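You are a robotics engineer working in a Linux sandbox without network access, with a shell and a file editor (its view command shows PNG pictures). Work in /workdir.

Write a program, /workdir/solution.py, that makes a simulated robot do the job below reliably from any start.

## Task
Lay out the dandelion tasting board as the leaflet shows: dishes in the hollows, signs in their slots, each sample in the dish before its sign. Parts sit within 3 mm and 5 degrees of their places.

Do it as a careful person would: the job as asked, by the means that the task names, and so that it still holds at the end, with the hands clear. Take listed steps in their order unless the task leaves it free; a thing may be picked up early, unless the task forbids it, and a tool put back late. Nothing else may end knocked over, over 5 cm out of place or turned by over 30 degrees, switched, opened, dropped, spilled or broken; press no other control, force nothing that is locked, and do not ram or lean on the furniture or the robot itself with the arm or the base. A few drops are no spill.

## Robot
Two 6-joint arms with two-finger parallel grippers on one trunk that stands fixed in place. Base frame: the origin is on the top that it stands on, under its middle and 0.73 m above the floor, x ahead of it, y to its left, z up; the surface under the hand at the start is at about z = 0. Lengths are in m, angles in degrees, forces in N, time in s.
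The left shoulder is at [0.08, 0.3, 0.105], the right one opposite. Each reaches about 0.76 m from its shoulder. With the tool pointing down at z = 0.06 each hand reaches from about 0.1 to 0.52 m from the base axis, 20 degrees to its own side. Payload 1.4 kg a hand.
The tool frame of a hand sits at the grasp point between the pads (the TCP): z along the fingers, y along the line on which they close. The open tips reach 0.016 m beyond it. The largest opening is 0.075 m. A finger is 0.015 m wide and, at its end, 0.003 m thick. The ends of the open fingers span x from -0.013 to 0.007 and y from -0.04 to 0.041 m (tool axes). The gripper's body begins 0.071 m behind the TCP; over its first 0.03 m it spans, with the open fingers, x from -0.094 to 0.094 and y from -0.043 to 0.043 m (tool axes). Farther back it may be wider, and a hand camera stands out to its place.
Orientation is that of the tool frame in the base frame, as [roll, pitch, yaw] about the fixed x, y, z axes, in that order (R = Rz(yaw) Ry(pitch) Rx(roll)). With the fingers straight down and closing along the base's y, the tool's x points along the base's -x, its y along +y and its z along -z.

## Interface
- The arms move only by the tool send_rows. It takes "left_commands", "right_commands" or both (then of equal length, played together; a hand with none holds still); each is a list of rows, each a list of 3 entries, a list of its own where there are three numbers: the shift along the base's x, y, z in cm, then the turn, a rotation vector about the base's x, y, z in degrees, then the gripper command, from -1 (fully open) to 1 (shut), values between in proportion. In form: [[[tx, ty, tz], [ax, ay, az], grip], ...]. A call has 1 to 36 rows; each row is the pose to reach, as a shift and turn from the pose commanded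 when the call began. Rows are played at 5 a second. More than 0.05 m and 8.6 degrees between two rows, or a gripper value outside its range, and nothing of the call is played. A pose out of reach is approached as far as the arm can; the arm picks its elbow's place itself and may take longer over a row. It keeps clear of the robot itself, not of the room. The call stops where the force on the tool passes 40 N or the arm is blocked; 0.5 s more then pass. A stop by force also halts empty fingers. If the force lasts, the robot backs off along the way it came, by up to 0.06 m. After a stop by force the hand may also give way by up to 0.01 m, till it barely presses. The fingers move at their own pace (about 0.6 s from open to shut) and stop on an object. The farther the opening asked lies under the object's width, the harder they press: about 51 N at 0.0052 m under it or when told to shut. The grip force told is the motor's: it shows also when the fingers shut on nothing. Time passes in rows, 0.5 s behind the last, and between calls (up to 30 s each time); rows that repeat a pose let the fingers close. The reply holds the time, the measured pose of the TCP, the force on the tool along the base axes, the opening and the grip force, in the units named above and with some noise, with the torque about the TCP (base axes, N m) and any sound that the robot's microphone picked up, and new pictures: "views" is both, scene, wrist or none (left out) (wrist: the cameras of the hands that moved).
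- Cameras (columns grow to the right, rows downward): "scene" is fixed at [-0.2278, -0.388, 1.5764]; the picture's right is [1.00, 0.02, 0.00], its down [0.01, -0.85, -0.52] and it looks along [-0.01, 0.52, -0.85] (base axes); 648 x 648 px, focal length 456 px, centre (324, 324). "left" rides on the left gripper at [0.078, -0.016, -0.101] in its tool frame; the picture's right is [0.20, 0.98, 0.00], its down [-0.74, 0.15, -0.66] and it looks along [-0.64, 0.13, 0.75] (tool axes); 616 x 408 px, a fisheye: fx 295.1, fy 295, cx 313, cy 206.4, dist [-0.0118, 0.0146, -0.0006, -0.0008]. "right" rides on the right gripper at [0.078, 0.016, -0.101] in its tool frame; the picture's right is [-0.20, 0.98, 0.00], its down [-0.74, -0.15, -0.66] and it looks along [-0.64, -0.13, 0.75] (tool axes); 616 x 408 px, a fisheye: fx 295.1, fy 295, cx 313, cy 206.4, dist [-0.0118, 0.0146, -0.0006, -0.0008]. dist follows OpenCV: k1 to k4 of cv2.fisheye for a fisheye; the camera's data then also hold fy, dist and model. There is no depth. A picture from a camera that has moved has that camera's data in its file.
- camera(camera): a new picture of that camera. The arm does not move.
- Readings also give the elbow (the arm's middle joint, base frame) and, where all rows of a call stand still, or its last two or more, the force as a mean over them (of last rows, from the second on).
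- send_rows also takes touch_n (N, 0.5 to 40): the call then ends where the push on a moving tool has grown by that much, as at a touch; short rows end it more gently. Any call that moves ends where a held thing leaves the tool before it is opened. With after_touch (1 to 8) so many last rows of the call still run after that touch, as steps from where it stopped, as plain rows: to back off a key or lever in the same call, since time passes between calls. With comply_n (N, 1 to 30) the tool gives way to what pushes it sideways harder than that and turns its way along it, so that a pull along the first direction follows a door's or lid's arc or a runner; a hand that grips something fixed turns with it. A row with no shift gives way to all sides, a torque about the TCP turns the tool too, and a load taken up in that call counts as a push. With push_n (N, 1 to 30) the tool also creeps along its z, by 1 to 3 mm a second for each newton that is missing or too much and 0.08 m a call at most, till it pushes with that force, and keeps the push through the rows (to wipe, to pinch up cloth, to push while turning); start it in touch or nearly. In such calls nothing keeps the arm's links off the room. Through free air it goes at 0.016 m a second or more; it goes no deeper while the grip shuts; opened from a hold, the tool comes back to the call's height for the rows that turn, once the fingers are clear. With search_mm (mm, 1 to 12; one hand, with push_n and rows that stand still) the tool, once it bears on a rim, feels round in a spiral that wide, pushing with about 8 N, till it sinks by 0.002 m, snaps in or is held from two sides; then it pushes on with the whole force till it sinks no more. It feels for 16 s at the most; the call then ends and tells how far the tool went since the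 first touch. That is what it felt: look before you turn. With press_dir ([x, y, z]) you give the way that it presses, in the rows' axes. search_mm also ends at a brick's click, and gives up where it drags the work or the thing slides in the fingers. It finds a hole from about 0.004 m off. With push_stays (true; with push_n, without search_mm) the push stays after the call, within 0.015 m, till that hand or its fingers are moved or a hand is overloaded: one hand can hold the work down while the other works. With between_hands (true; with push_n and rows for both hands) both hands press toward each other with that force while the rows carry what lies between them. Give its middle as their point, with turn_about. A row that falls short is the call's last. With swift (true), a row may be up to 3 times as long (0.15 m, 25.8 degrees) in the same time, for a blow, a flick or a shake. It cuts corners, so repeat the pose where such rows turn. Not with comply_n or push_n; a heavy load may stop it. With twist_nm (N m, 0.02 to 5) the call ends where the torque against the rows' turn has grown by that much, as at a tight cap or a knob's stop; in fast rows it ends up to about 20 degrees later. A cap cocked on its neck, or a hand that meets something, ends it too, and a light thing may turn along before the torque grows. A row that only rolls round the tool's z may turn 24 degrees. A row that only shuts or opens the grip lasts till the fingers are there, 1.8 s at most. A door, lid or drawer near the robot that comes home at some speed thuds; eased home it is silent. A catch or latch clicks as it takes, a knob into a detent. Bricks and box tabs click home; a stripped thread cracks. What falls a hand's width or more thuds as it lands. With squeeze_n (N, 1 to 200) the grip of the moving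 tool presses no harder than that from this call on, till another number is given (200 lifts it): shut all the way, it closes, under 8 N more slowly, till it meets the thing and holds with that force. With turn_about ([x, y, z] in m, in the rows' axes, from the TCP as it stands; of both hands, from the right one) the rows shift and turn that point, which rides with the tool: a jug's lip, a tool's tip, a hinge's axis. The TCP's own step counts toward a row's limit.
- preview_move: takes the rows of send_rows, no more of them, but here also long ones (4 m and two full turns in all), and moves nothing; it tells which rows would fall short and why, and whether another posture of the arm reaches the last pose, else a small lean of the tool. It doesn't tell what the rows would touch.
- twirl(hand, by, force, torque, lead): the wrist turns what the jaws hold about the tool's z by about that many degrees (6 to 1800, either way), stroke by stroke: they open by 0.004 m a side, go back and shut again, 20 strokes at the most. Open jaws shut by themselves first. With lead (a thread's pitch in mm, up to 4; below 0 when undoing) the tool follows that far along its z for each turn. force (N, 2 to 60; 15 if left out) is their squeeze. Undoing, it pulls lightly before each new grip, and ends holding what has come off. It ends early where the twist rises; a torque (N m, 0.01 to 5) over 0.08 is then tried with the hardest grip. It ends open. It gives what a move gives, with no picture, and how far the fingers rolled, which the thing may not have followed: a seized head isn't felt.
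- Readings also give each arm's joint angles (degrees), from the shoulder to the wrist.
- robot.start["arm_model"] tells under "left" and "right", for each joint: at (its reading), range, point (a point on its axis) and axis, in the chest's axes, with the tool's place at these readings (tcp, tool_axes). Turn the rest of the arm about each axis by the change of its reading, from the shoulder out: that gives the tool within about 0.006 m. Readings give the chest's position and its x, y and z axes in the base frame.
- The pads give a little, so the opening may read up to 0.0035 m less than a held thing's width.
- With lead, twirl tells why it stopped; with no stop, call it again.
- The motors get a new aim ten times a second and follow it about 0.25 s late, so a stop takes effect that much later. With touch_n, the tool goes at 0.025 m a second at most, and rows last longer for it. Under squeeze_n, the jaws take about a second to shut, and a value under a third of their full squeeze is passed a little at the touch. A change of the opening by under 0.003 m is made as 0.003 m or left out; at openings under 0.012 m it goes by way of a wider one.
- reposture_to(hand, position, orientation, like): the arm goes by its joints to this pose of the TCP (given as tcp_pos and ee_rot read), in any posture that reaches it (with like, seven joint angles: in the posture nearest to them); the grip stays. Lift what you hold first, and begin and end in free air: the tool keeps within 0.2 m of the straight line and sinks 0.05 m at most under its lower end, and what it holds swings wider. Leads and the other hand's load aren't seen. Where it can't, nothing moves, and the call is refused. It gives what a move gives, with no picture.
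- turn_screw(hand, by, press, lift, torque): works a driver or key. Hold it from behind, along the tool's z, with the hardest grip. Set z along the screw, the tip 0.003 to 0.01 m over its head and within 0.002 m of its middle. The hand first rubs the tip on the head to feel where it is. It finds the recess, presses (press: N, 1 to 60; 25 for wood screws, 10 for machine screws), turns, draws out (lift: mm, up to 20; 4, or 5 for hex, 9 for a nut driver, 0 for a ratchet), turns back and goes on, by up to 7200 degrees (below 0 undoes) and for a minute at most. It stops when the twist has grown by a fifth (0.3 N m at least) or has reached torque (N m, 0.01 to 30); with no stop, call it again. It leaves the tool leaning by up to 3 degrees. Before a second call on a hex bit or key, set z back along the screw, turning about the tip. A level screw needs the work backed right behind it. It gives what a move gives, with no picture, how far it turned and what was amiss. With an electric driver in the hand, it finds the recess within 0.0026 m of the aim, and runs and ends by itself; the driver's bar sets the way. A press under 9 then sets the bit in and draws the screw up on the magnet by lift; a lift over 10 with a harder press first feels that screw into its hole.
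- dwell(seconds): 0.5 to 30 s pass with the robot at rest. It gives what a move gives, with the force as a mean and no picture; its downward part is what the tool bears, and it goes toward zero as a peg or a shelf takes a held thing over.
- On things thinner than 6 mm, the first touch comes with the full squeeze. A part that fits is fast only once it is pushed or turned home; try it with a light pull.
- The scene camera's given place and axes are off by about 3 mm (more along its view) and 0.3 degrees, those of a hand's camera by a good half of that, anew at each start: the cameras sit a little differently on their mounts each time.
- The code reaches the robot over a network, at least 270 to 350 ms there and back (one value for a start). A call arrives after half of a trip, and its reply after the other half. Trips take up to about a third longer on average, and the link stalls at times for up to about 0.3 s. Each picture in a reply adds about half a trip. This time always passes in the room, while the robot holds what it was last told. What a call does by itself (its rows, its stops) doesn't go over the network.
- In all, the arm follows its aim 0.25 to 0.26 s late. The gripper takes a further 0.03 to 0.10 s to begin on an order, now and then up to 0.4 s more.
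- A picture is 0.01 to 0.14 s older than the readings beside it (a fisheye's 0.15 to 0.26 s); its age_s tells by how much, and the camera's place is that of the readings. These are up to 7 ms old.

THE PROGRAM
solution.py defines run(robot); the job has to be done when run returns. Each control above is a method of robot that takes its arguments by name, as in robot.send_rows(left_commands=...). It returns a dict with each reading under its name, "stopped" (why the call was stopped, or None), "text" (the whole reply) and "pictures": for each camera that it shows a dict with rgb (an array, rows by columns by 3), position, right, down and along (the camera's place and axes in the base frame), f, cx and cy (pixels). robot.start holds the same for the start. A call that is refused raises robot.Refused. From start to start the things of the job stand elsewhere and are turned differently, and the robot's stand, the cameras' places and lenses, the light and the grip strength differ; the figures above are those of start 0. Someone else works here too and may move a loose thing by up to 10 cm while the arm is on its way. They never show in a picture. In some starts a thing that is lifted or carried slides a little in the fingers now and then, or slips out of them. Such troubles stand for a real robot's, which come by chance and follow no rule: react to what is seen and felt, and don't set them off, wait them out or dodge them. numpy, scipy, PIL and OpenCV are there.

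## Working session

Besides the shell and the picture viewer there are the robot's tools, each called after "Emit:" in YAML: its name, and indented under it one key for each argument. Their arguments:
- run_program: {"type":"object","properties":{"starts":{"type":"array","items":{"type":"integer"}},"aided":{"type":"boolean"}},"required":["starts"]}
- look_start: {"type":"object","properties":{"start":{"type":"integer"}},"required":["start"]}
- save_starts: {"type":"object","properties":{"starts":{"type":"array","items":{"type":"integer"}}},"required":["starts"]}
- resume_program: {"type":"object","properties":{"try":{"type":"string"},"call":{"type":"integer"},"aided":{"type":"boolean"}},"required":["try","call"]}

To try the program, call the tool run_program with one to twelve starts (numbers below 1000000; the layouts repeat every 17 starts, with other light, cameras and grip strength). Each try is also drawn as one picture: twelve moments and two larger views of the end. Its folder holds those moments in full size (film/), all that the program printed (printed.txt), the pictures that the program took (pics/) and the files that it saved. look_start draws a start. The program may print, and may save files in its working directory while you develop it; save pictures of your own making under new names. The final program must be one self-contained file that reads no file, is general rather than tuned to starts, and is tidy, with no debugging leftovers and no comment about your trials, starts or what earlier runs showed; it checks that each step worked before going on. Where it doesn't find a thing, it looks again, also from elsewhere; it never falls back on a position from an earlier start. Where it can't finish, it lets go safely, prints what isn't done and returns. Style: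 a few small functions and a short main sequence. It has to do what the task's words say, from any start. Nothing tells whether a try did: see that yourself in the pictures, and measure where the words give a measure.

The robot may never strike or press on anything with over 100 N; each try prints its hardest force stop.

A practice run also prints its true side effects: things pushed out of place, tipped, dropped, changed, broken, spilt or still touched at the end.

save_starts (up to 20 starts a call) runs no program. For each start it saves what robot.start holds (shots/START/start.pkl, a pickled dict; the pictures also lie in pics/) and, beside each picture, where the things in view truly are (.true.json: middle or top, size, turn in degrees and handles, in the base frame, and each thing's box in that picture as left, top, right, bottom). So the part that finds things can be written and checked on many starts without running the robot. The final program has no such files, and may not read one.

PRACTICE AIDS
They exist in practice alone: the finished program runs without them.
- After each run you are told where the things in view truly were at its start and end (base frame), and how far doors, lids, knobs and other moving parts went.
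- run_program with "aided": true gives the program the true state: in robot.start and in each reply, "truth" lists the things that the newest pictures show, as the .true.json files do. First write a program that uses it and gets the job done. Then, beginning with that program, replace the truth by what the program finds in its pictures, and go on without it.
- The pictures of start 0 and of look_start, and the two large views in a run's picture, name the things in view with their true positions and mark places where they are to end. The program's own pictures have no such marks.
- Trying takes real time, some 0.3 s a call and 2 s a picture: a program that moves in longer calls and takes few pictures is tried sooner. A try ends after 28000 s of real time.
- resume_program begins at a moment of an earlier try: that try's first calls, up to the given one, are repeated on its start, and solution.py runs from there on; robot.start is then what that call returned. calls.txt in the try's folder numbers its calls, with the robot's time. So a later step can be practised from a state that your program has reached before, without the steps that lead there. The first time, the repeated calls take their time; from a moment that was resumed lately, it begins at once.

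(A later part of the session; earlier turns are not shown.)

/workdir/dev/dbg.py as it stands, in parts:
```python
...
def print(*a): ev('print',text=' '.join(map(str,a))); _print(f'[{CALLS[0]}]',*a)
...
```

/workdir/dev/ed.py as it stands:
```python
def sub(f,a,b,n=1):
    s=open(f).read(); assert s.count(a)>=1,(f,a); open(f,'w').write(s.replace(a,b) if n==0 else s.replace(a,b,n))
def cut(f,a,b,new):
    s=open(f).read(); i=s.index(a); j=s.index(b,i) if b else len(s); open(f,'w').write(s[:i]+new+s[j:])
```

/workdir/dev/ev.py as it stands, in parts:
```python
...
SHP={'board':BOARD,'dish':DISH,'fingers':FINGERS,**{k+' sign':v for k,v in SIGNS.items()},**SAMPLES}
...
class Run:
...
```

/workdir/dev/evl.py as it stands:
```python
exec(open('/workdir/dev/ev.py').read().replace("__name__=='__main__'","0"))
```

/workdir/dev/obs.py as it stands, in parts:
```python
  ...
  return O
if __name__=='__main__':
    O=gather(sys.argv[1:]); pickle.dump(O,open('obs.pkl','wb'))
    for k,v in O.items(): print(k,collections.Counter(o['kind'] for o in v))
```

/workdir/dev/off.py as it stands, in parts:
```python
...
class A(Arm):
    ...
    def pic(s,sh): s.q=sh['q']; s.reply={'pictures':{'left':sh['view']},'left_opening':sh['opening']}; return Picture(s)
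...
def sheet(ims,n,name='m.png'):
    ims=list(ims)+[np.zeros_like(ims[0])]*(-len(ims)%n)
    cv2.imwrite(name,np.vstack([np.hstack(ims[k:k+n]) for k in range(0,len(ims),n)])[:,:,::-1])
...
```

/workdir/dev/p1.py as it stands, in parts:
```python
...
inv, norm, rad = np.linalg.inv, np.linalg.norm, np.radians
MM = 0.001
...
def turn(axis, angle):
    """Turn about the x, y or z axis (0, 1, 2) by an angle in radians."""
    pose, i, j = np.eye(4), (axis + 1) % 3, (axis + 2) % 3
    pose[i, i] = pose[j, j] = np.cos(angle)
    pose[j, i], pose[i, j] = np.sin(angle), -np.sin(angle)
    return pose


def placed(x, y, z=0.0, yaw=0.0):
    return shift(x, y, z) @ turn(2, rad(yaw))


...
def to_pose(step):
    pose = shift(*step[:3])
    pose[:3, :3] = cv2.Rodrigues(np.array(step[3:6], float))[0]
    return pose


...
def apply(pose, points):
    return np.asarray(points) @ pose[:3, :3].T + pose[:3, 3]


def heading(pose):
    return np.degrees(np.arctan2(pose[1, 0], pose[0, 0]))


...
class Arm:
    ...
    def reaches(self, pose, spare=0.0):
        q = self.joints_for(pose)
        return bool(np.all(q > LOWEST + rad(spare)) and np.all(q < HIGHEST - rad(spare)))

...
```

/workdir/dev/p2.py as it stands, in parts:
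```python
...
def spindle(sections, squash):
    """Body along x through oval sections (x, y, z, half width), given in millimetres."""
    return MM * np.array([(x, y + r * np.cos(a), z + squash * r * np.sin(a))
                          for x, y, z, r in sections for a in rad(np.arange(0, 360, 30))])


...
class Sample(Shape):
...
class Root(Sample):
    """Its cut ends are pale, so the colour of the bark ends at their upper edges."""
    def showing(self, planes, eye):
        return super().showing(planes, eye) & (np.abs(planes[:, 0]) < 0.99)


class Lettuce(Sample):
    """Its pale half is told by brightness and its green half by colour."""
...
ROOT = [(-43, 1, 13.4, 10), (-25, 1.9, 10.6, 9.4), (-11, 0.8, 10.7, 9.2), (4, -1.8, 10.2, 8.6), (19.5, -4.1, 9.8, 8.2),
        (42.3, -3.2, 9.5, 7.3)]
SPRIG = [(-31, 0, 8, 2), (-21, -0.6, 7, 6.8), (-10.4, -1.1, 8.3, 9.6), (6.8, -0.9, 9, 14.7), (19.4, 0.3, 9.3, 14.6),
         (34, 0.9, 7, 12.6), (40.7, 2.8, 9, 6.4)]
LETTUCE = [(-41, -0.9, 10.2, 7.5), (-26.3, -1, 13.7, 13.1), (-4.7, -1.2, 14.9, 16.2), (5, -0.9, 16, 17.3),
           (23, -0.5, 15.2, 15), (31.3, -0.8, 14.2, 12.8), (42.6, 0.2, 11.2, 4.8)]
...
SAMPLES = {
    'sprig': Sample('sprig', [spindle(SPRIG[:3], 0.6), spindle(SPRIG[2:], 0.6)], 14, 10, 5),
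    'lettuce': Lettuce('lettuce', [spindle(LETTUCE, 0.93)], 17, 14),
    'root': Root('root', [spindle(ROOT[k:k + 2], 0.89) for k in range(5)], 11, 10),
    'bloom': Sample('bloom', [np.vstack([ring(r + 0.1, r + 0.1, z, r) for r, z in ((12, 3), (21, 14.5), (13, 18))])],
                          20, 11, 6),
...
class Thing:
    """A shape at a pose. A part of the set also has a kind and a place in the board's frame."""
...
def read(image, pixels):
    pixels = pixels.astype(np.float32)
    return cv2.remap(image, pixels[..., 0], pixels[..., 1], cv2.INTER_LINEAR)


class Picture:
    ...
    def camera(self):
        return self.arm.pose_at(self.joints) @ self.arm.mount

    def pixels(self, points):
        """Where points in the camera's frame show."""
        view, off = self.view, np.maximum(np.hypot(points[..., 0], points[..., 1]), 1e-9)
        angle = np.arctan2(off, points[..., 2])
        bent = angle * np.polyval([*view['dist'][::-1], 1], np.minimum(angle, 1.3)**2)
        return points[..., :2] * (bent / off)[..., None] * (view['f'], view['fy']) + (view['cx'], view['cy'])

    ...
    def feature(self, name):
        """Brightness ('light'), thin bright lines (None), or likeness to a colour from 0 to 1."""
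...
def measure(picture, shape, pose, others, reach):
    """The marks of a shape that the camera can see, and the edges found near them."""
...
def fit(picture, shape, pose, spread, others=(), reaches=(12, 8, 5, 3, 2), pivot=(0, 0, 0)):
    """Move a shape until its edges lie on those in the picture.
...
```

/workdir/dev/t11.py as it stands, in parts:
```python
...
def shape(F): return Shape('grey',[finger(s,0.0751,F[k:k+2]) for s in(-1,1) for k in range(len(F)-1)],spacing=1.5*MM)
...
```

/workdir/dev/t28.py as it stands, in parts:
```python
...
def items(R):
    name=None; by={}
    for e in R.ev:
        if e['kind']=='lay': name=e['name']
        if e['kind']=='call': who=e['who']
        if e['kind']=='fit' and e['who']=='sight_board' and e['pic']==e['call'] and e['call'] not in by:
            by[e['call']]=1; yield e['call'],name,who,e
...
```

```bash
cd /workdir/dev; cat off.py; cat t27.py | head -40; cat > mfit.py <<'EOF'
# fit a sample's model to observations: python3 mfit.py root
exec(open('/workdir/dev/obs.py').read().split("if __name__=='__main__':\n    O=")[0])
O=pickle.load(open('obs.pkl','rb'))
def load(name):
    runs={}; out=[]
    for o in O[name]:
        R=runs.get(o['run']) or runs.setdefault(o['run'],Run(o['run']))
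        for k in list(runs):
            if k!=o['run']: del runs[k]
        p=R.pic(o['c']); p.feature(name); p.tint=None
        cam=p.camera(); p.camera=(lambda c: lambda: c)(cam)
        out.append(dict(o,p=p,oth=[Thing(n,SHP[n],q) for n,q in o['others']]))
    return out
def bary(shape,pts):
    E=[];base=0
    for part in shape.parts:
        s=part.simplices+base; E.append(np.r_[s[:,:2],s[:,1:],s[:,::2]]); base+=len(part.points)
    E=np.unique(np.sort(np.vstack(E),1),axis=0); a,b=shape.corners[E[:,0]],shape.corners[E[:,1]]; d=b-a
    t=np.clip(np.einsum('pek,ek->pe',pts[:,None]-a,d)/np.maximum((d*d).sum(1),1e-12),0,1)
    k=norm(a+t[...,None]*d-pts[:,None],axis=2).argmin(1); return E[k,0],E[k,1],t[np.arange(len(pts)),k]
SP={'far':(2.5,2.5,.4,.5,.5,1.5),'near':(1.5,1.5,.4,.5,.5,1),'grip':(1.5,1.5,.4,.5,.5,1),'high':(.5,.5,.6,1.5,1.5,.7),'low':(.45,.45,.5,1.5,1.5,.7),'check':(.45,.45,.4,.7,.7,.7)}
def solve(obs,make,th0,sd,iters=8,reaches=(8,8,6,5,4,4,3,3)):
    th=np.array(th0,float); th0=th.copy(); sd=np.array(sd,float)
    for o in obs: o['d']=np.zeros(6)
    for it in range(iters):
        S=make(th); dC=[(make(th+0.05*sd*e).corners-S.corners)/(0.05*sd@e) for e in np.eye(len(th))]; dC=np.array(dC)
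        reach=max(reaches[it],S.ragged); H=np.diag(sd**-2.); g=(th-th0)/sd**2; keep=[]; sup=collections.defaultdict(list)
        for o in obs:
            p=o['p']; P=o['pose']@to_pose(o['d']); pts,px,nm,w=measure(p,S,P,o['oth'],reach)
            if len(pts)<15: continue
            M=inv(p.camera())@P; f=lambda q:np.sum((p.pixels(apply(M,q))-px)*nm,1); r=f(pts)
            G=np.array([(f(pts+1e-5*e)-r)/1e-5 for e in np.eye(3)]).T
            a,b,t=bary(S,pts); Jt=np.einsum('tpk,pk->pt',dC[:,a]*(1-t)[:,None]+dC[:,b]*t[:,None],G); Jd=np.c_[G,np.cross(pts,G)]
            W=w/(1.5*S.ragged)**2/(1+(r/max(.8*reach,1.5))**2)**2; s=np.r_[MM*np.array(SP[o['kind']][:3]),rad(SP[o['kind']][3:])]
            D=inv((Jd.T*W)@Jd+np.diag(s**-2.)); B=(Jt.T*W)@Jd; gd=(Jd.T*W)@r+o['d']/s**2
            H+=(Jt.T*W)@Jt-B@D@B.T; g+=(Jt.T*W)@r-B@D@gd; keep.append((o,D,B,gd))
            sup[o['kind']].append((((w>0)&(abs(r)<.75*reach)).mean(),np.sqrt(np.sum(W*r*r)/max(W.sum(),1e-9))))
        dt=-np.linalg.solve(H,g); th+=dt
        for o,D,B,gd in keep: o['d']-=D@(gd+B.T@dt)
        if it in(0,iters-1): print(it,reach,{k:np.mean(v,0).round(2).tolist() for k,v in sup.items()})
    return th
def assess(obs,S,rng=np.random.default_rng(0)):
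    res=collections.defaultdict(list)
    for o in obs:
        held=o['kind'] in('high','low'); st=o['pose']@placed(*rng.normal(0,1*MM,2),0,rng.normal(0,1 if held else 2))
        f=fit(o['p'],S,st,(2.5,1.5,1.5,1,2,1.5) if held else (8,8,.5,.5,.5,10),o['oth'],pivot=(0,0,.008) if held else (0,0,0))
        c=(0,0,.01); e=apply(f.pose,c)-apply(o['pose'],c); ax=o['dish'] if o['dish'] is not None else o['pose']
        ax=ax@turn(2,np.pi*(ax[:2,0]@o['pose'][:2,0]<0)); l=inv(o['pose'])@f.pose
        res[o['kind']].append([*(e@ax[:3,:3]*1000),heading(l),np.degrees(np.arcsin(-l[2,0])),f.support]); o['fit']=f
    for k,v in sorted(res.items()):
        v=np.array(v); print('%-6s n%d'%(k,len(v)),'mean',v.mean(0).round(2),'sd',v.std(0).round(2),'minsup',np.sort(v[:,5])[:3].round(2))
def show(obs,S,kinds,n=6,sc=2,own=False):
    ims=[]
    for kind in kinds:
        L=[o for o in obs if o['kind']==kind]
        for o in L[::max(1,len(L)//n)][:n]:
            p=o['p']; P=o['fit'].pose if own else o['pose']@to_pose(o.get('d',np.zeros(6))); cam=p.camera()
            im=cv2.resize(p.view['rgb'],None,fx=sc,fy=sc,interpolation=cv2.INTER_CUBIC)
            pts,px,nm,w=measure(p,S,P,o['oth'],4); u=(p.pixels(apply(inv(cam)@P,pts))+.5)*sc-.5
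            for q in u: cv2.circle(im,tuple(int(v) for v in q.round()),1,(0,200,255),-1)
            for q in px[w>0]: cv2.circle(im,tuple(int(v) for v in ((q+.5)*sc-.5).round()),1,(255,0,0),-1)
            cc=(u.min(0)+u.max(0))/2; im=cv2.getRectSubPix(im,(240,400),tuple(float(v) for v in cc)); cv2.putText(im,f"{o['run']} {o['c']}",(3,14),0,.5,(255,255,0),1); ims.append(im)
    sheet(ims,n)
np.set_printoptions(suppress=True,linewidth=170)
EOF
cat > m1.py <<'EOF'
exec(open('/workdir/dev/mfit.py').read())
obs=load('root'); print(len(obs))
assess(obs,SAMPLES['root'])
n=len(ROOT)
def make(t):
    T=t[:-1].reshape(-1,4); return Root('root',[spindle(T[k:k+2],t[-1]) for k in range(n-1)],11,10)
th=solve(obs,make,np.r_[np.ravel(ROOT),.89],np.r_[np.tile([2,1.5,1.5,1.5],n),.1]); print(th[:-1].reshape(-1,4).round(1).tolist(),th[-1])
S=make(th); print((S.high*1000).round(1),(S.low*1000).round(1)); assess(obs,S); show(obs,S,('near','low','check'))
EOF
time python3 m1.py
```

```text
import pickle,glob,time,sys,os
os.chdir('/workdir/dev')
for f in ('p1.py','p2.py','p3.py','p4.py','p5.py'):
    if os.path.exists(f): exec(compile(open(f).read(),f,'exec'))
np.set_printoptions(precision=2,suppress=True,linewidth=200)
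class A(Arm):
    def __init__(s,D,cal=True): s.first_joints=D['first']; s.given_mount=D['mount']; s.set_errors(D['errors'] if cal else np.zeros(18))
    def true_joints(s): return s.q
    def pic(s,sh): s.q=sh['q']; s.reply={'pictures':{'left':sh['view']},'left_opening':sh['opening']}; return Picture(s)
def true_things(D):
    out=[]
    for t in D['truth']:
        n=t['name']; c=t['centre']
        sh={'tasting board':BOARD,'tasting dish':DISH,'root sign':SIGNS['root'],'flower sign':SIGNS['bloom'],'leaf sign':SIGNS['sprig'],'lettuce sign':SIGNS['lettuce'],'lettuce heart':SAMPLES['lettuce'],'root stick':SAMPLES['root'],'dandelion leaf sprig':SAMPLES['sprig'],'dandelion bloom':SAMPLES['bloom']}.get(n)
        if sh: out.append(Thing(n,sh,placed(c[0],c[1],t['foot_top_z'][0],t['yaw']+(0 if sh in SAMPLES.values() else 90))))
    return out
def err(a,b):
    s=to_step(inv(a)@b); return np.r_[s[:3]*1000,np.degrees(s[3:])]
def overlay(pic,items,sc=2,crop=None,mask=False):
    im=pic.view['rgb'].copy()
    if mask: im[pic.free==0]//=2
    im=cv2.resize(im,None,fx=sc,fy=sc,interpolation=cv2.INTER_CUBIC); cam=pic.camera(); U=[]
    for sh,T,col in items:
        P=np.vstack([m[:,:3] for m,_ in sh.marks(apply(inv(T),cam[:3,3]))])
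        u=(pic.pixels(apply(inv(cam)@T,P))+.5)*sc-.5; U.append(u)
        for p in u: cv2.circle(im,tuple(int(v) for v in p.round()),1,col,-1)
    if crop:
        c=(U[0].min(0)+U[0].max(0))/2; return cv2.getRectSubPix(im,crop,tuple(float(v) for v in c))
    return im
def sheet(ims,n,name='m.png'):
    ims=list(ims)+[np.zeros_like(ims[0])]*(-len(ims)%n)
    cv2.imwrite(name,np.vstack([np.hstack(ims[k:k+n]) for k in range(0,len(ims),n)])[:,:,::-1])
def sets(): return [(p[2:-4],pickle.load(open(p,'rb'))) for p in sorted(glob.glob('ds*.pkl'))]
exec(open('/workdir/dev/evl.py').read())
def rel(R,c,name):
    T=R.pics[c]['truth']; b=[t for t in T if t['name']=='tasting board']; t=[t for t in T if TN.get(t['name'])==name]
    if not b or not t: return None
    B=placed(*b[0]['centre'][:2],0,b[0]['yaw']+90); t=t[0]
    p=apply(inv(B),t['centre'])*1000-[-18,ROWS[name]*1000,0]
    D=[apply(inv(B),d['centre'])*1000-[-18,ROWS[name]*1000,0] for d in T if d['name']=='tasting dish']; d=min(D,key=norm) if D else np.zeros(3)
    return p,(t['yaw']-b[0]['yaw']-90+180)%360-180,t['tilt'],d,t['foot_top_z'][0]*1000
def carries(R):
    cur=None; name=None
    for e in R.ev:
        if e['kind']=='lay': name=e['name']
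        if e['kind']!='call' or 'left_opening' not in e['reply']: continue
        w=e['who']; r=e['reply']
        if 'take_hold' in w and 'grip' in w: cur=dict(name=name,c0=e['call'],ops=[],w=r['left_opening']*1000,g=r['left_grip_force'])
        elif cur and 'let_go' in w: cur['c1']=e['call']; cur['rel']=r['left_opening']*1000; cur['rec']='recover' in w; yield cur; cur=None
        elif cur: cur['ops'].append((e['call'],r['left_opening']*1000,r['stopped'],[x for x in w if x in('rise','go','hover','carry_to','recover')][-1:]))
if __name__=='__main__':
  out=[]
  for n in sorted(glob.glob(f'/workdir/runs/{sys.argv[1]}*')):
    R=Run(os.path.basename(n))
    for k in carries(R):
        if k['name'] not in SAMPLES or k['w']<12: continue
        ch=[]; last=k['w']
        for c,o,s,w in k['ops']:
            if abs(o-last)>0.7: ch.append(f"{c}{(w or ['-'])[0][0]}:{o:.1f}"); last=o
        nxt=[c for c in R.pics if c>k['c1']]; r=nxt and rel(R,nxt[0],k['name'])
        x='' if not r or norm(r[0][:2])>70 else 'at %5.1f %5.1f y%.0f t%d z%.0f dish %4.1f %4.1f'%(*r[0][:2],r[1],r[2],r[4],*r[3][:2])
        out.append((k['name'],f"{n[-2:].replace('t','')} {k['c0']} w{k['w']:.1f} g{k['g']:.0f} {' '.join(ch)} {'REC' if k['rec'] else ''} {x}"))
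  for n in sys.argv[2:]:
    print(n); [print('  ',t) for m,t in out if m==n]
140
check  n19 mean [-0.98  0.7   0.08 -0.04 -0.18  0.79] sd [0.55 0.55 0.05 0.42 0.06 0.04] minsup [0.69 0.7  0.74]
far    n21 mean [-0.48  1.94  0.07  0.04 -0.04  0.76] sd [2.15 1.7  0.06 0.49 0.05 0.05] minsup [0.55 0.71 0.74]
grip   n20 mean [-0.83  0.5   0.05  0.01 -0.08  0.62] sd [3.39 1.69 0.04 0.62 0.11 0.07] minsup [0.5  0.51 0.52]
high   n19 mean [-0.8   0.69 -0.35 -0.23 -1.45  0.67] sd [0.59 0.45 0.29 0.47 0.38 0.04] minsup [0.59 0.62 0.63]
low    n19 mean [-0.63  0.54  0.01 -0.31 -1.67  0.69] sd [0.6  0.45 0.2  0.41 0.28 0.03] minsup [0.63 0.65 0.65]
near   n42 mean [-0.44  0.71  0.11  0.07 -0.23  0.74] sd [1.63 1.71 0.08 0.72 0.13 0.06] minsup [0.54 0.6  0.66]
0 8 {'far': [0.82, 2.72], 'near': [0.83, 2.9], 'grip': [0.77, 2.67], 'high': [0.85, 2.11], 'low': [0.85, 2.05], 'check': [0.88, 1.55]}
7 3 {'far': [0.81, 0.61], 'near': [0.82, 0.78], 'grip': [0.74, 0.85], 'high': [0.8, 0.79], 'low': [0.78, 0.78], 'check': [0.86, 0.61]}
[[-45.0, 1.1, 12.1, 10.2], [-24.7, 2.7, 11.2, 9.0], [-10.4, 1.4, 11.7, 9.1], [6.2, -1.7, 10.8, 8.5], [21.0, -3.7, 9.8, 7.9], [42.0, -2.8, 10.6, 7.1]] 0.890673725711146
[42.  11.7 21.3] [-45.  -11.7   2.7]
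check  n19 mean [ 0.01  0.09 -0.03  0.26  0.1   0.8 ] sd [0.52 0.57 0.04 0.42 0.06 0.04] minsup [0.67 0.76 0.77]
far    n21 mean [ 0.45  1.54  0.01  0.38 -0.    0.76] sd [1.7  1.62 0.04 0.58 0.02 0.06] minsup [0.51 0.73 0.73]
grip   n20 mean [-0.13  0.01  0.09 -0.33 -0.12  0.68] sd [1.38 1.19 0.06 1.2  0.09 0.05] minsup [0.53 0.61 0.65]
high   n19 mean [ 0.14  0.02 -0.49 -0.01  0.15  0.71] sd [0.48 0.4  0.35 0.38 0.35 0.02] minsup [0.67 0.69 0.69]
low    n19 mean [ 0.2  -0.12 -0.08  0.05  0.22  0.71] sd [0.28 0.49 0.33 0.42 0.35 0.04] minsup [0.62 0.65 0.65]
near   n42 mean [ 0.14  0.11  0.07  0.31 -0.07  0.74] sd [1.56 1.59 0.09 0.92 0.09 0.07] minsup [0.46 0.49 0.68]
real	0m19.413s
user	0m17.972s
sys	0m1.636s
```

View /workdir/dev/m.png

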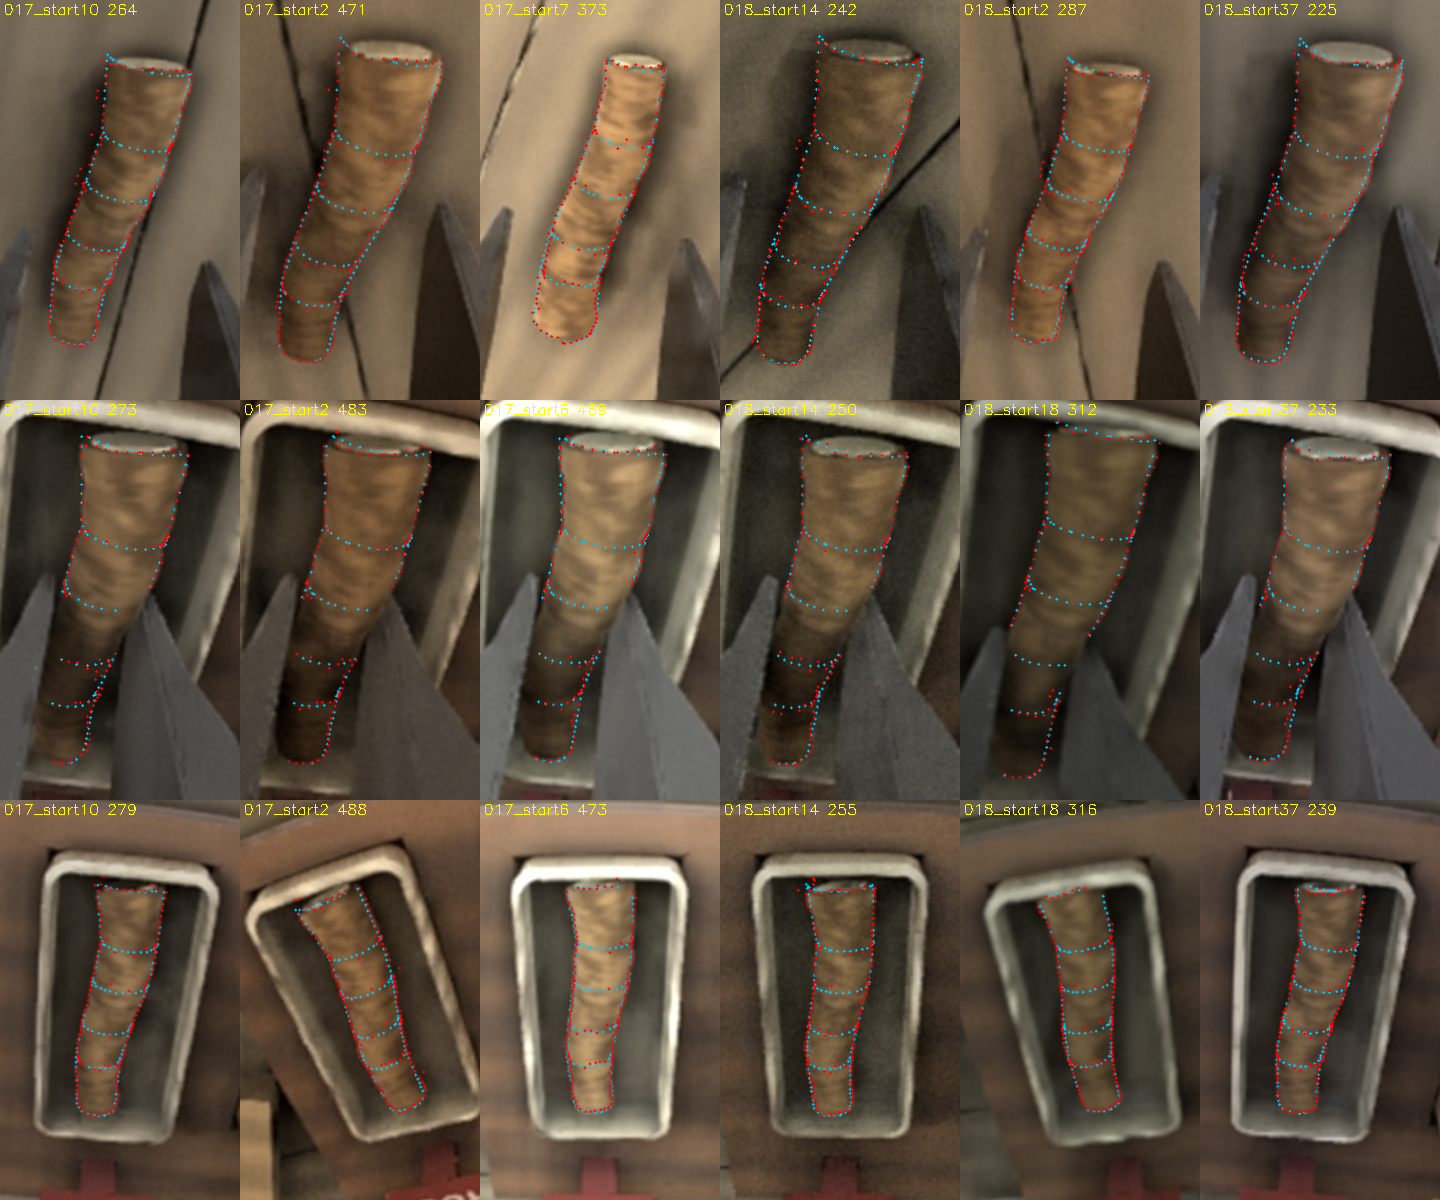

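```bash
cd /workdir/dev; python3 - <<'EOF'
from ed import *
sub('p2.py',"(np.abs(planes[:, 0]) < 0.99)","(planes[:, 3] > -0.035)")
EOF
python3 m1.py
cat > m2.py <<'EOF'
exec(open('/workdir/dev/mfit.py').read())
obs=load('lettuce'); print(len(obs))
assess(obs,SAMPLES['lettuce'])
n=len(LETTUCE)
def make(t):
    T=t[:-1].reshape(-1,4); return Lettuce('lettuce',[spindle(T,t[-1])],17,14)
th=solve(obs,make,np.r_[np.ravel(LETTUCE),.93],np.r_[np.tile([2,1.5,1.5,1.5],n),.1]); print(th[:-1].reshape(-1,4).round(1).tolist(),th[-1])
S=make(th); print((S.high*1000).round(1),(S.low*1000).round(1)); assess(obs,S); show(obs,S,('near','low','check'))
EOF
python3 m2.py
```

```text
140
check  n19 mean [-1.2   0.71  0.08 -0.03 -0.19  0.94] sd [0.55 0.56 0.06 0.44 0.05 0.03] minsup [0.86 0.86 0.91]
far    n21 mean [-0.42  1.93  0.07  0.06 -0.04  0.9 ] sd [2.56 1.71 0.05 0.51 0.05 0.05] minsup [0.82 0.83 0.83]
grip   n20 mean [-1.3   0.5   0.04 -0.02 -0.09  0.73] sd [3.06 1.68 0.03 0.57 0.08 0.08] minsup [0.64 0.64 0.64]
high   n19 mean [-0.97  0.65 -0.39 -0.32 -1.61  0.83] sd [0.58 0.44 0.25 0.47 0.36 0.03] minsup [0.79 0.79 0.8 ]
low    n19 mean [-0.69  0.52 -0.03 -0.33 -1.7   0.83] sd [0.57 0.44 0.19 0.4  0.29 0.05] minsup [0.73 0.78 0.78]
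near   n42 mean [-0.44  0.7   0.1  -0.02 -0.21  0.85] sd [3.03 1.76 0.08 0.54 0.1  0.06] minsup [0.71 0.72 0.76]
0 8 {'far': [0.94, 2.7], 'near': [0.88, 2.9], 'grip': [0.86, 2.62], 'high': [0.94, 2.1], 'low': [0.95, 2.02], 'check': [0.98, 1.52]}
7 3 {'far': [0.93, 0.57], 'near': [0.92, 0.74], 'grip': [0.86, 0.83], 'high': [0.93, 0.76], 'low': [0.93, 0.75], 'check': [0.98, 0.57]}
[[-45.1, 0.9, 11.7, 10.3], [-26.3, 2.7, 11.5, 9.1], [-12.7, 1.7, 11.4, 9.1], [3.1, -1.2, 10.4, 8.6], [20.7, -3.8, 9.4, 8.0], [42.1, -2.8, 10.3, 7.2]] 0.9294395457900542
[42.1 11.8 21.3] [-45.1 -11.8   1.9]
check  n19 mean [-0.24  0.1  -0.03  0.24  0.1   0.95] sd [0.42 0.57 0.05 0.42 0.05 0.03] minsup [0.85 0.89 0.91]
far    n21 mean [ 0.77  1.37 -0.01  0.2  -0.01  0.92] sd [2.57 1.67 0.04 0.53 0.03 0.06] minsup [0.77 0.82 0.86]
grip   n20 mean [-0.2   0.02  0.07 -0.33 -0.1   0.82] sd [1.37 1.17 0.05 1.18 0.09 0.08] minsup [0.51 0.78 0.79]
high   n19 mean [ 0.08  0.03 -0.58 -0.05  0.23  0.86] sd [0.49 0.4  0.33 0.38 0.32 0.03] minsup [0.81 0.83 0.84]
low    n19 mean [ 0.19 -0.11 -0.11  0.05  0.23  0.87] sd [0.27 0.48 0.32 0.41 0.35 0.03] minsup [0.79 0.82 0.84]
near   n42 mean [ 0.37  0.08  0.09  0.17 -0.12  0.89] sd [2.77 1.71 0.1  0.52 0.1  0.05] minsup [0.75 0.81 0.81]
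131
check  n18 mean [-1.99 -0.68  0.15 -0.33 -0.06  0.96] sd [0.57 0.53 0.14 0.29 0.06 0.06] minsup [0.82 0.82 0.91]
far    n21 mean [-1.49  0.14  0.02 -0.28 -0.01  1.  ] sd [3.15 2.6  0.08 0.55 0.04 0.  ] minsup [1. 1. 1.]
grip   n19 mean [-0.52 -1.43 -0.4  -0.62  0.12  0.81] sd [2.95 2.57 0.15 0.62 0.11 0.08] minsup [0.57 0.69 0.74]
high   n17 mean [-0.59  0.84 -1.71 -0.58  0.03  0.9 ] sd [0.55 0.43 0.32 0.24 0.37 0.04] minsup [0.82 0.83 0.86]
low    n16 mean [-0.83  0.48 -1.33 -0.56  0.02  0.9 ] sd [0.47 0.29 0.37 0.5  0.29 0.08] minsup [0.62 0.84 0.86]
near   n40 mean [-1.02 -1.1  -0.08 -0.26  0.02  0.97] sd [3.04 2.06 0.19 0.57 0.09 0.13] minsup [0.18 0.93 0.95]
0 8 {'far': [0.95, 2.2], 'near': [0.81, 3.04], 'grip': [0.78, 3.17], 'high': [0.99, 2.37], 'low': [0.98, 2.13], 'check': [0.96, 1.66]}
7 3 {'far': [1.0, 0.43], 'near': [0.96, 0.55], 'grip': [0.93, 0.8], 'high': [0.97, 0.71], 'low': [0.94, 0.67], 'check': [0.96, 0.6]}
[[-42.0, -0.5, 9.1, 7.5], [-27.2, -0.8, 12.2, 13.0], [-4.7, -1.2, 14.9, 16.2], [3.9, -1.0, 14.1, 17.4], [22.8, -0.8, 13.0, 15.2], [31.6, -0.7, 11.4, 12.3], [41.9, -0.4, 9.1, 5.3]] 1.0491588018327431
[41.9 16.4 32.3] [-42.  -18.4  -4.2]
check  n18 mean [-0.62 -0.32  0.16  0.21 -0.07  0.95] sd [0.55 0.51 0.12 0.27 0.06 0.06] minsup [0.73 0.9  0.9 ]
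far    n21 mean [-0.24 -0.37 -0.04  0.07  0.    1.  ] sd [3.16 2.51 0.11 0.49 0.04 0.01] minsup [0.97 0.97 0.99]
grip   n19 mean [ 0.89 -1.2  -0.29  0.09  0.06  0.9 ] sd [2.93 2.6  0.2  0.58 0.12 0.05] minsup [0.77 0.81 0.85]
high   n17 mean [ 0.53  0.87 -1.02 -0.12  0.12  0.93] sd [0.55 0.44 0.36 0.31 0.31 0.03] minsup [0.86 0.88 0.89]
low    n16 mean [ 0.34  0.59 -0.67 -0.24  0.06  0.89] sd [0.43 0.37 0.52 0.4  0.38 0.1 ] minsup [0.56 0.81 0.84]
near   n40 mean [ 0.49 -0.75  0.15  0.26 -0.04  0.97] sd [3.16 2.55 0.2  0.49 0.1  0.01] minsup [0.93 0.95 0.95]
```

View /workdir/dev/m.png

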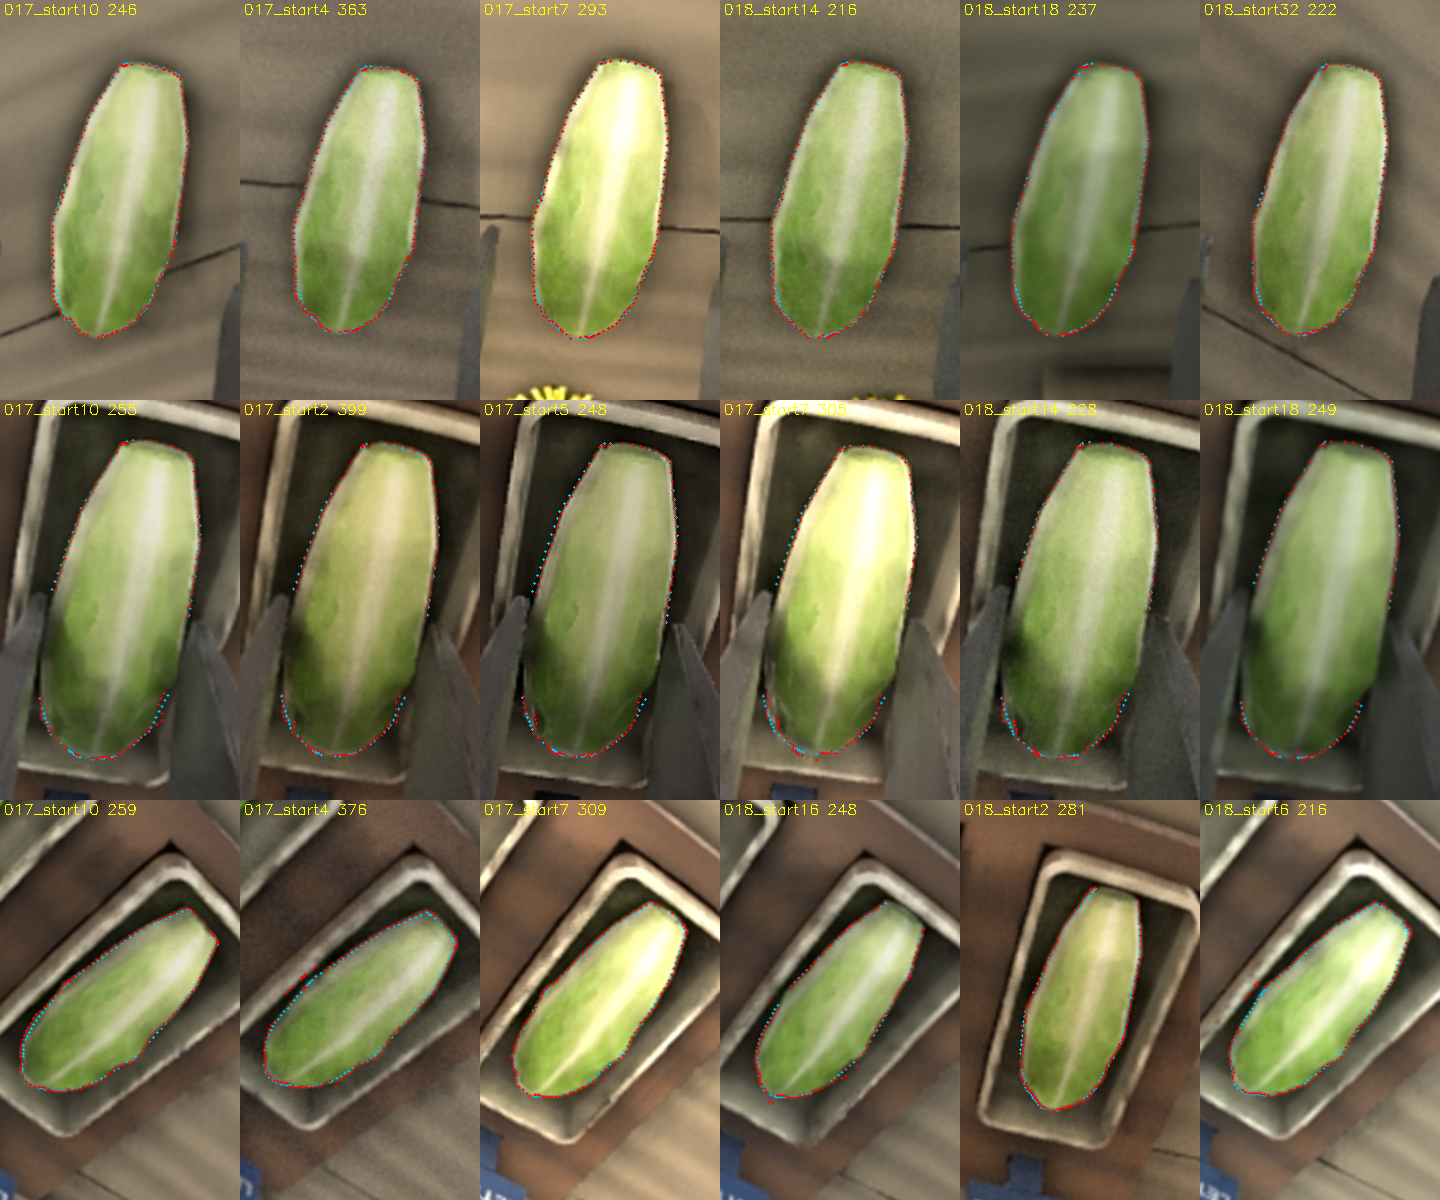

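```bash
cd /workdir/dev; sed -i "s/'far':(2.5,2.5,.4,.5,.5,1.5),'near':(1.5,1.5,.4,.5,.5,1),'grip':(1.5,1.5,.4,.5,.5,1)/'far':(3,3,1.5,.7,.7,1),'near':(3,3,1.5,.7,.7,1),'grip':(3,3,1.5,.7,.7,1)/; s/'high':(.5,.5,.6,1.5,1.5,.7),'low':(.45,.45,.5,1.5,1.5,.7),'check':(.45,.45,.4,.7,.7,.7)/'high':(.4,.4,.5,1,1,.5),'low':(.3,.3,.4,1,1,.5),'check':(.3,.3,.3,.5,.5,.5)/" mfit.py
cat > m2.py <<'EOF'
exec(open('/workdir/dev/mfit.py').read())
obs=load('lettuce'); print(len(obs))
n=len(LETTUCE)
def make(t):
    T=t[:-1].reshape(-1,4); return Lettuce('lettuce',[spindle(T,t[-1])],17,14)
for sq,ss,zs in ((.93,.1,1.5),(.82,.001,1.5),(.82,.001,.3)):
    L=np.array(LETTUCE); L[:,2]=[10,12,13.5,14,13,12,10]
    th=solve(obs,make,np.r_[np.ravel(L),sq],np.r_[np.tile([2,1.5,zs,1.5],n),ss]); print(th[:-1].reshape(-1,4).round(1).tolist(),th[-1])
    S=make(th); print((S.high*1000).round(1),(S.low*1000).round(1)); assess(obs,S)
EOF
python3 m2.py; python3 m1.py | tail -10
```

```text
131
0 8 {'far': [0.95, 2.23], 'near': [0.83, 2.78], 'grip': [0.79, 2.85], 'high': [0.99, 2.0], 'low': [0.96, 1.93], 'check': [0.97, 1.56]}
7 3 {'far': [1.0, 0.46], 'near': [0.96, 0.53], 'grip': [0.93, 0.75], 'high': [0.96, 0.75], 'low': [0.93, 0.73], 'check': [0.96, 0.63]}
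[[-41.7, -0.1, 8.1, 7.6], [-26.8, -0.4, 11.1, 13.1], [-4.2, -0.9, 12.7, 16.0], [4.0, -0.6, 12.9, 17.5], [22.4, -0.4, 12.0, 15.4], [31.5, -0.5, 10.4, 12.9], [42.5, 0.1, 8.3, 5.2]] 1.0636146451994704
[42.5 16.9 31.5] [-41.7 -18.2  -5.8]
check  n18 mean [-0.61 -0.37  0.16  0.24 -0.07  0.96] sd [0.54 0.48 0.13 0.28 0.06 0.07] minsup [0.72 0.9  0.91]
far    n21 mean [-0.44 -1.18 -0.04  0.21  0.    1.  ] sd [3.2  2.47 0.11 0.49 0.04 0.  ] minsup [0.98 1.   1.  ]
grip   n19 mean [ 0.95 -1.47 -0.18  0.1  -0.03  0.92] sd [2.92 2.58 0.2  0.58 0.12 0.04] minsup [0.81 0.87 0.88]
high   n17 mean [ 0.48  0.55 -0.91 -0.23 -0.14  0.93] sd [0.57 0.44 0.36 0.25 0.33 0.04] minsup [0.87 0.87 0.89]
low    n16 mean [ 0.33  0.28 -0.53 -0.09 -0.15  0.9 ] sd [0.45 0.28 0.53 0.41 0.31 0.09] minsup [0.59 0.82 0.86]
near   n40 mean [ 0.47 -1.05  0.26  0.3  -0.08  0.98] sd [3.16 2.55 0.21 0.48 0.1  0.01] minsup [0.94 0.95 0.95]
0 8 {'far': [0.94, 2.29], 'near': [0.83, 2.71], 'grip': [0.8, 2.79], 'high': [0.99, 2.07], 'low': [0.97, 2.0], 'check': [0.96, 1.66]}
7 3 {'far': [1.0, 0.44], 'near': [0.96, 0.5], 'grip': [0.95, 0.75], 'high': [0.97, 0.77], 'low': [0.94, 0.73], 'check': [0.97, 0.76]}
[[-42.0, -0.0, 7.4, 7.5], [-26.8, -0.2, 10.5, 13.2], [-5.0, -1.1, 13.7, 15.9], [5.6, -0.4, 12.9, 17.7], [23.3, -0.0, 12.6, 15.5], [32.5, -0.3, 12.1, 12.5], [42.3, 0.5, 9.5, 5.6]] 0.8202581849232011
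[42.3 17.3 27.4] [-42.  -18.1  -1.6]
check  n18 mean [-0.82 -0.41  0.18  0.18 -0.07  0.95] sd [0.55 0.5  0.14 0.31 0.06 0.05] minsup [0.81 0.9  0.9 ]
far    n21 mean [-0.55 -1.36  0.03  0.11  0.02  1.  ] sd [3.22 2.51 0.08 0.63 0.05 0.  ] minsup [1. 1. 1.]
grip   n19 mean [ 0.74 -1.6  -0.14  0.13 -0.04  0.88] sd [2.55 2.36 0.18 0.81 0.12 0.13] minsup [0.36 0.81 0.86]
high   n17 mean [ 0.6   0.56 -0.97 -0.14 -0.02  0.92] sd [0.58 0.41 0.41 0.31 0.32 0.03] minsup [0.85 0.86 0.87]
low    n16 mean [ 0.48  0.29 -0.75 -0.21 -0.12  0.9 ] sd [0.49 0.33 0.77 0.36 0.43 0.1 ] minsup [0.56 0.79 0.85]
near   n40 mean [ 0.5  -1.1   0.17  0.26 -0.07  0.98] sd [3.17 2.55 0.24 0.5  0.12 0.02] minsup [0.94 0.95 0.95]
0 8 {'far': [0.94, 2.29], 'near': [0.83, 2.71], 'grip': [0.8, 2.79], 'high': [0.99, 2.07], 'low': [0.97, 2.0], 'check': [0.96, 1.66]}
7 3 {'far': [1.0, 0.47], 'near': [0.96, 0.59], 'grip': [0.92, 0.85], 'high': [0.94, 0.85], 'low': [0.93, 0.81], 'check': [0.96, 0.74]}
[[-42.4, -0.3, 9.5, 7.4], [-27.0, -0.4, 11.9, 13.1], [-4.0, -0.5, 13.4, 16.5], [4.4, -0.6, 14.0, 17.6], [23.1, -0.2, 13.0, 15.4], [32.6, -0.4, 12.2, 12.4], [41.9, 0.3, 10.0, 5.4]] 0.820306957500932
[41.9 17.  28.5] [-42.4 -18.2  -0.4]
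check  n18 mean [-0.79 -0.52  0.19  0.48 -0.08  0.95] sd [0.56 0.5  0.13 0.27 0.06 0.04] minsup [0.87 0.87 0.9 ]
far    n21 mean [-0.41 -0.97  0.04 -0.35  0.01  1.  ] sd [3.19 2.53 0.07 0.56 0.05 0.  ] minsup [1. 1. 1.]
grip   n19 mean [ 0.41 -1.62 -0.17  0.2  -0.03  0.88] sd [2.75 2.2  0.18 0.91 0.12 0.12] minsup [0.4  0.8  0.85]
high   n17 mean [ 0.63  0.6  -1.12 -0.1  -0.05  0.92] sd [0.57 0.44 0.36 0.2  0.32 0.04] minsup [0.85 0.87 0.87]
low    n16 mean [ 0.41  0.35 -0.78 -0.12 -0.04  0.89] sd [0.45 0.31 0.59 0.46 0.5  0.11] minsup [0.52 0.77 0.84]
near   n40 mean [ 0.45 -1.07  0.15  0.32 -0.07  0.98] sd [3.17 2.55 0.23 0.5  0.12 0.01] minsup [0.96 0.96 0.96]
0 8 {'far': [0.94, 2.7], 'near': [0.88, 2.9], 'grip': [0.86, 2.62], 'high': [0.94, 2.1], 'low': [0.95, 2.02], 'check': [0.98, 1.52]}
7 3 {'far': [0.92, 0.58], 'near': [0.93, 0.72], 'grip': [0.87, 0.82], 'high': [0.92, 0.77], 'low': [0.92, 0.79], 'check': [0.97, 0.61]}
[[-44.9, 1.0, 11.2, 10.3], [-26.2, 2.7, 10.9, 9.1], [-12.5, 1.8, 10.7, 9.2], [3.4, -1.1, 9.8, 8.6], [20.4, -3.8, 8.5, 8.1], [42.5, -2.8, 9.7, 7.2]] 0.9252560897992376
[42.5 11.9 20.7] [-44.9 -11.9   1.1]
check  n19 mean [-0.15  0.03 -0.02  0.22  0.08  0.95] sd [0.44 0.54 0.05 0.42 0.05 0.03] minsup [0.88 0.92 0.92]
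far    n21 mean [ 0.51  1.07 -0.02  0.12  0.    0.92] sd [3.11 1.67 0.05 0.51 0.03 0.05] minsup [0.81 0.84 0.85]
grip   n20 mean [-0.12  0.06  0.07 -0.38 -0.1   0.83] sd [1.49 1.19 0.05 1.23 0.09 0.08] minsup [0.54 0.76 0.77]
high   n19 mean [ 0.11  0.11 -0.44 -0.02  0.12  0.88] sd [0.54 0.4  0.32 0.37 0.3  0.04] minsup [0.8  0.82 0.82]
low    n19 mean [ 0.35 -0.04 -0.05  0.04  0.19  0.87] sd [0.4  0.48 0.33 0.43 0.29 0.02] minsup [0.83 0.83 0.85]
near   n42 mean [ 0.44  0.11  0.08  0.16 -0.09  0.89] sd [2.66 1.76 0.07 0.52 0.08 0.04] minsup [0.79 0.79 0.83]
```

```bash
cd /workdir/dev; cat > m3.py <<'EOF'
exec(open('/workdir/dev/mfit.py').read())
obs=load('sprig'); print(len(obs))
assess(obs,SAMPLES['sprig'])
n=len(SPRIG)
def make(t,rg=5):
    T=t[:-1].reshape(-1,4); return Sample('sprig',[spindle(T[:3],t[-1]),spindle(T[2:],t[-1])],14,10,rg)
th=solve(obs,make,np.r_[np.ravel(SPRIG),.6],np.r_[np.tile([2,1.5,1,1.5],n),.03]); print(th[:-1].reshape(-1,4).round(1).tolist(),th[-1])
S=make(th); print((S.high*1000).round(1),(S.low*1000).round(1)); assess(obs,S); show(obs,S,('near','low','check'))
EOF
python3 m3.py
```

```text
140
check  n19 mean [ 1.07 -0.31  0.02  0.2  -0.01  0.96] sd [0.74 0.45 0.03 0.48 0.02 0.03] minsup [0.88 0.9  0.93]
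far    n21 mean [ 0.15 -0.4   0.02  0.04 -0.    0.97] sd [3.56 0.7  0.01 1.05 0.01 0.04] minsup [0.8  0.91 0.94]
grip   n20 mean [ 1.12  0.17 -0.02 -0.15  0.01  0.93] sd [3.26 0.94 0.04 1.   0.02 0.04] minsup [0.86 0.87 0.88]
high   n19 mean [ 1.47  0.35  0.25  0.06 -0.03  0.83] sd [0.79 0.48 0.35 0.84 0.5  0.06] minsup [0.7  0.76 0.76]
low    n19 mean [ 1.26  0.31  0.27  0.4  -0.26  0.84] sd [0.63 0.49 0.33 0.72 0.53 0.04] minsup [0.76 0.78 0.79]
near   n42 mean [ 1.15 -0.09  0.04  0.01 -0.01  0.94] sd [3.11 1.   0.04 1.11 0.03 0.03] minsup [0.86 0.88 0.88]
0 8 {'far': [0.95, 1.69], 'near': [0.91, 2.32], 'grip': [0.85, 2.55], 'high': [0.86, 2.32], 'low': [0.84, 2.3], 'check': [0.97, 1.42]}
7 5 {'far': [0.95, 1.08], 'near': [0.92, 1.23], 'grip': [0.9, 1.29], 'high': [0.89, 1.33], 'low': [0.88, 1.3], 'check': [0.97, 1.12]}
[[-29.0, -0.4, 8.0, 0.4], [-19.9, -0.6, 7.4, 7.3], [-10.7, -1.0, 8.3, 8.9], [8.9, -0.9, 9.1, 15.1], [20.3, 0.3, 10.1, 14.3], [33.1, 1.0, 7.5, 13.5], [42.6, 2.6, 10.0, 6.0]] 0.6107186620599065
[42.6 14.5 18.9] [-29.  -15.9  -0.8]
check  n19 mean [-0.67 -0.35  0.    0.06  0.    0.97] sd [0.6  0.46 0.03 0.51 0.02 0.03] minsup [0.87 0.93 0.94]
far    n21 mean [-1.51 -0.44  0.01  0.08 -0.    0.98] sd [3.45 0.69 0.01 0.94 0.01 0.02] minsup [0.91 0.93 0.94]
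grip   n20 mean [-0.58  0.09 -0.04 -0.2   0.02  0.91] sd [3.26 0.95 0.04 0.73 0.02 0.05] minsup [0.79 0.81 0.83]
high   n19 mean [ 0.67  0.14 -0.11 -0.    0.22  0.9 ] sd [0.49 0.4  0.32 0.66 0.32 0.03] minsup [0.82 0.84 0.85]
low    n19 mean [ 0.25  0.11  0.02  0.47 -0.09  0.9 ] sd [0.39 0.44 0.26 0.53 0.41 0.03] minsup [0.85 0.85 0.85]
near   n42 mean [-0.62 -0.11  0.02 -0.05 -0.01  0.95] sd [3.1  1.01 0.04 0.94 0.02 0.03] minsup [0.87 0.89 0.89]
```

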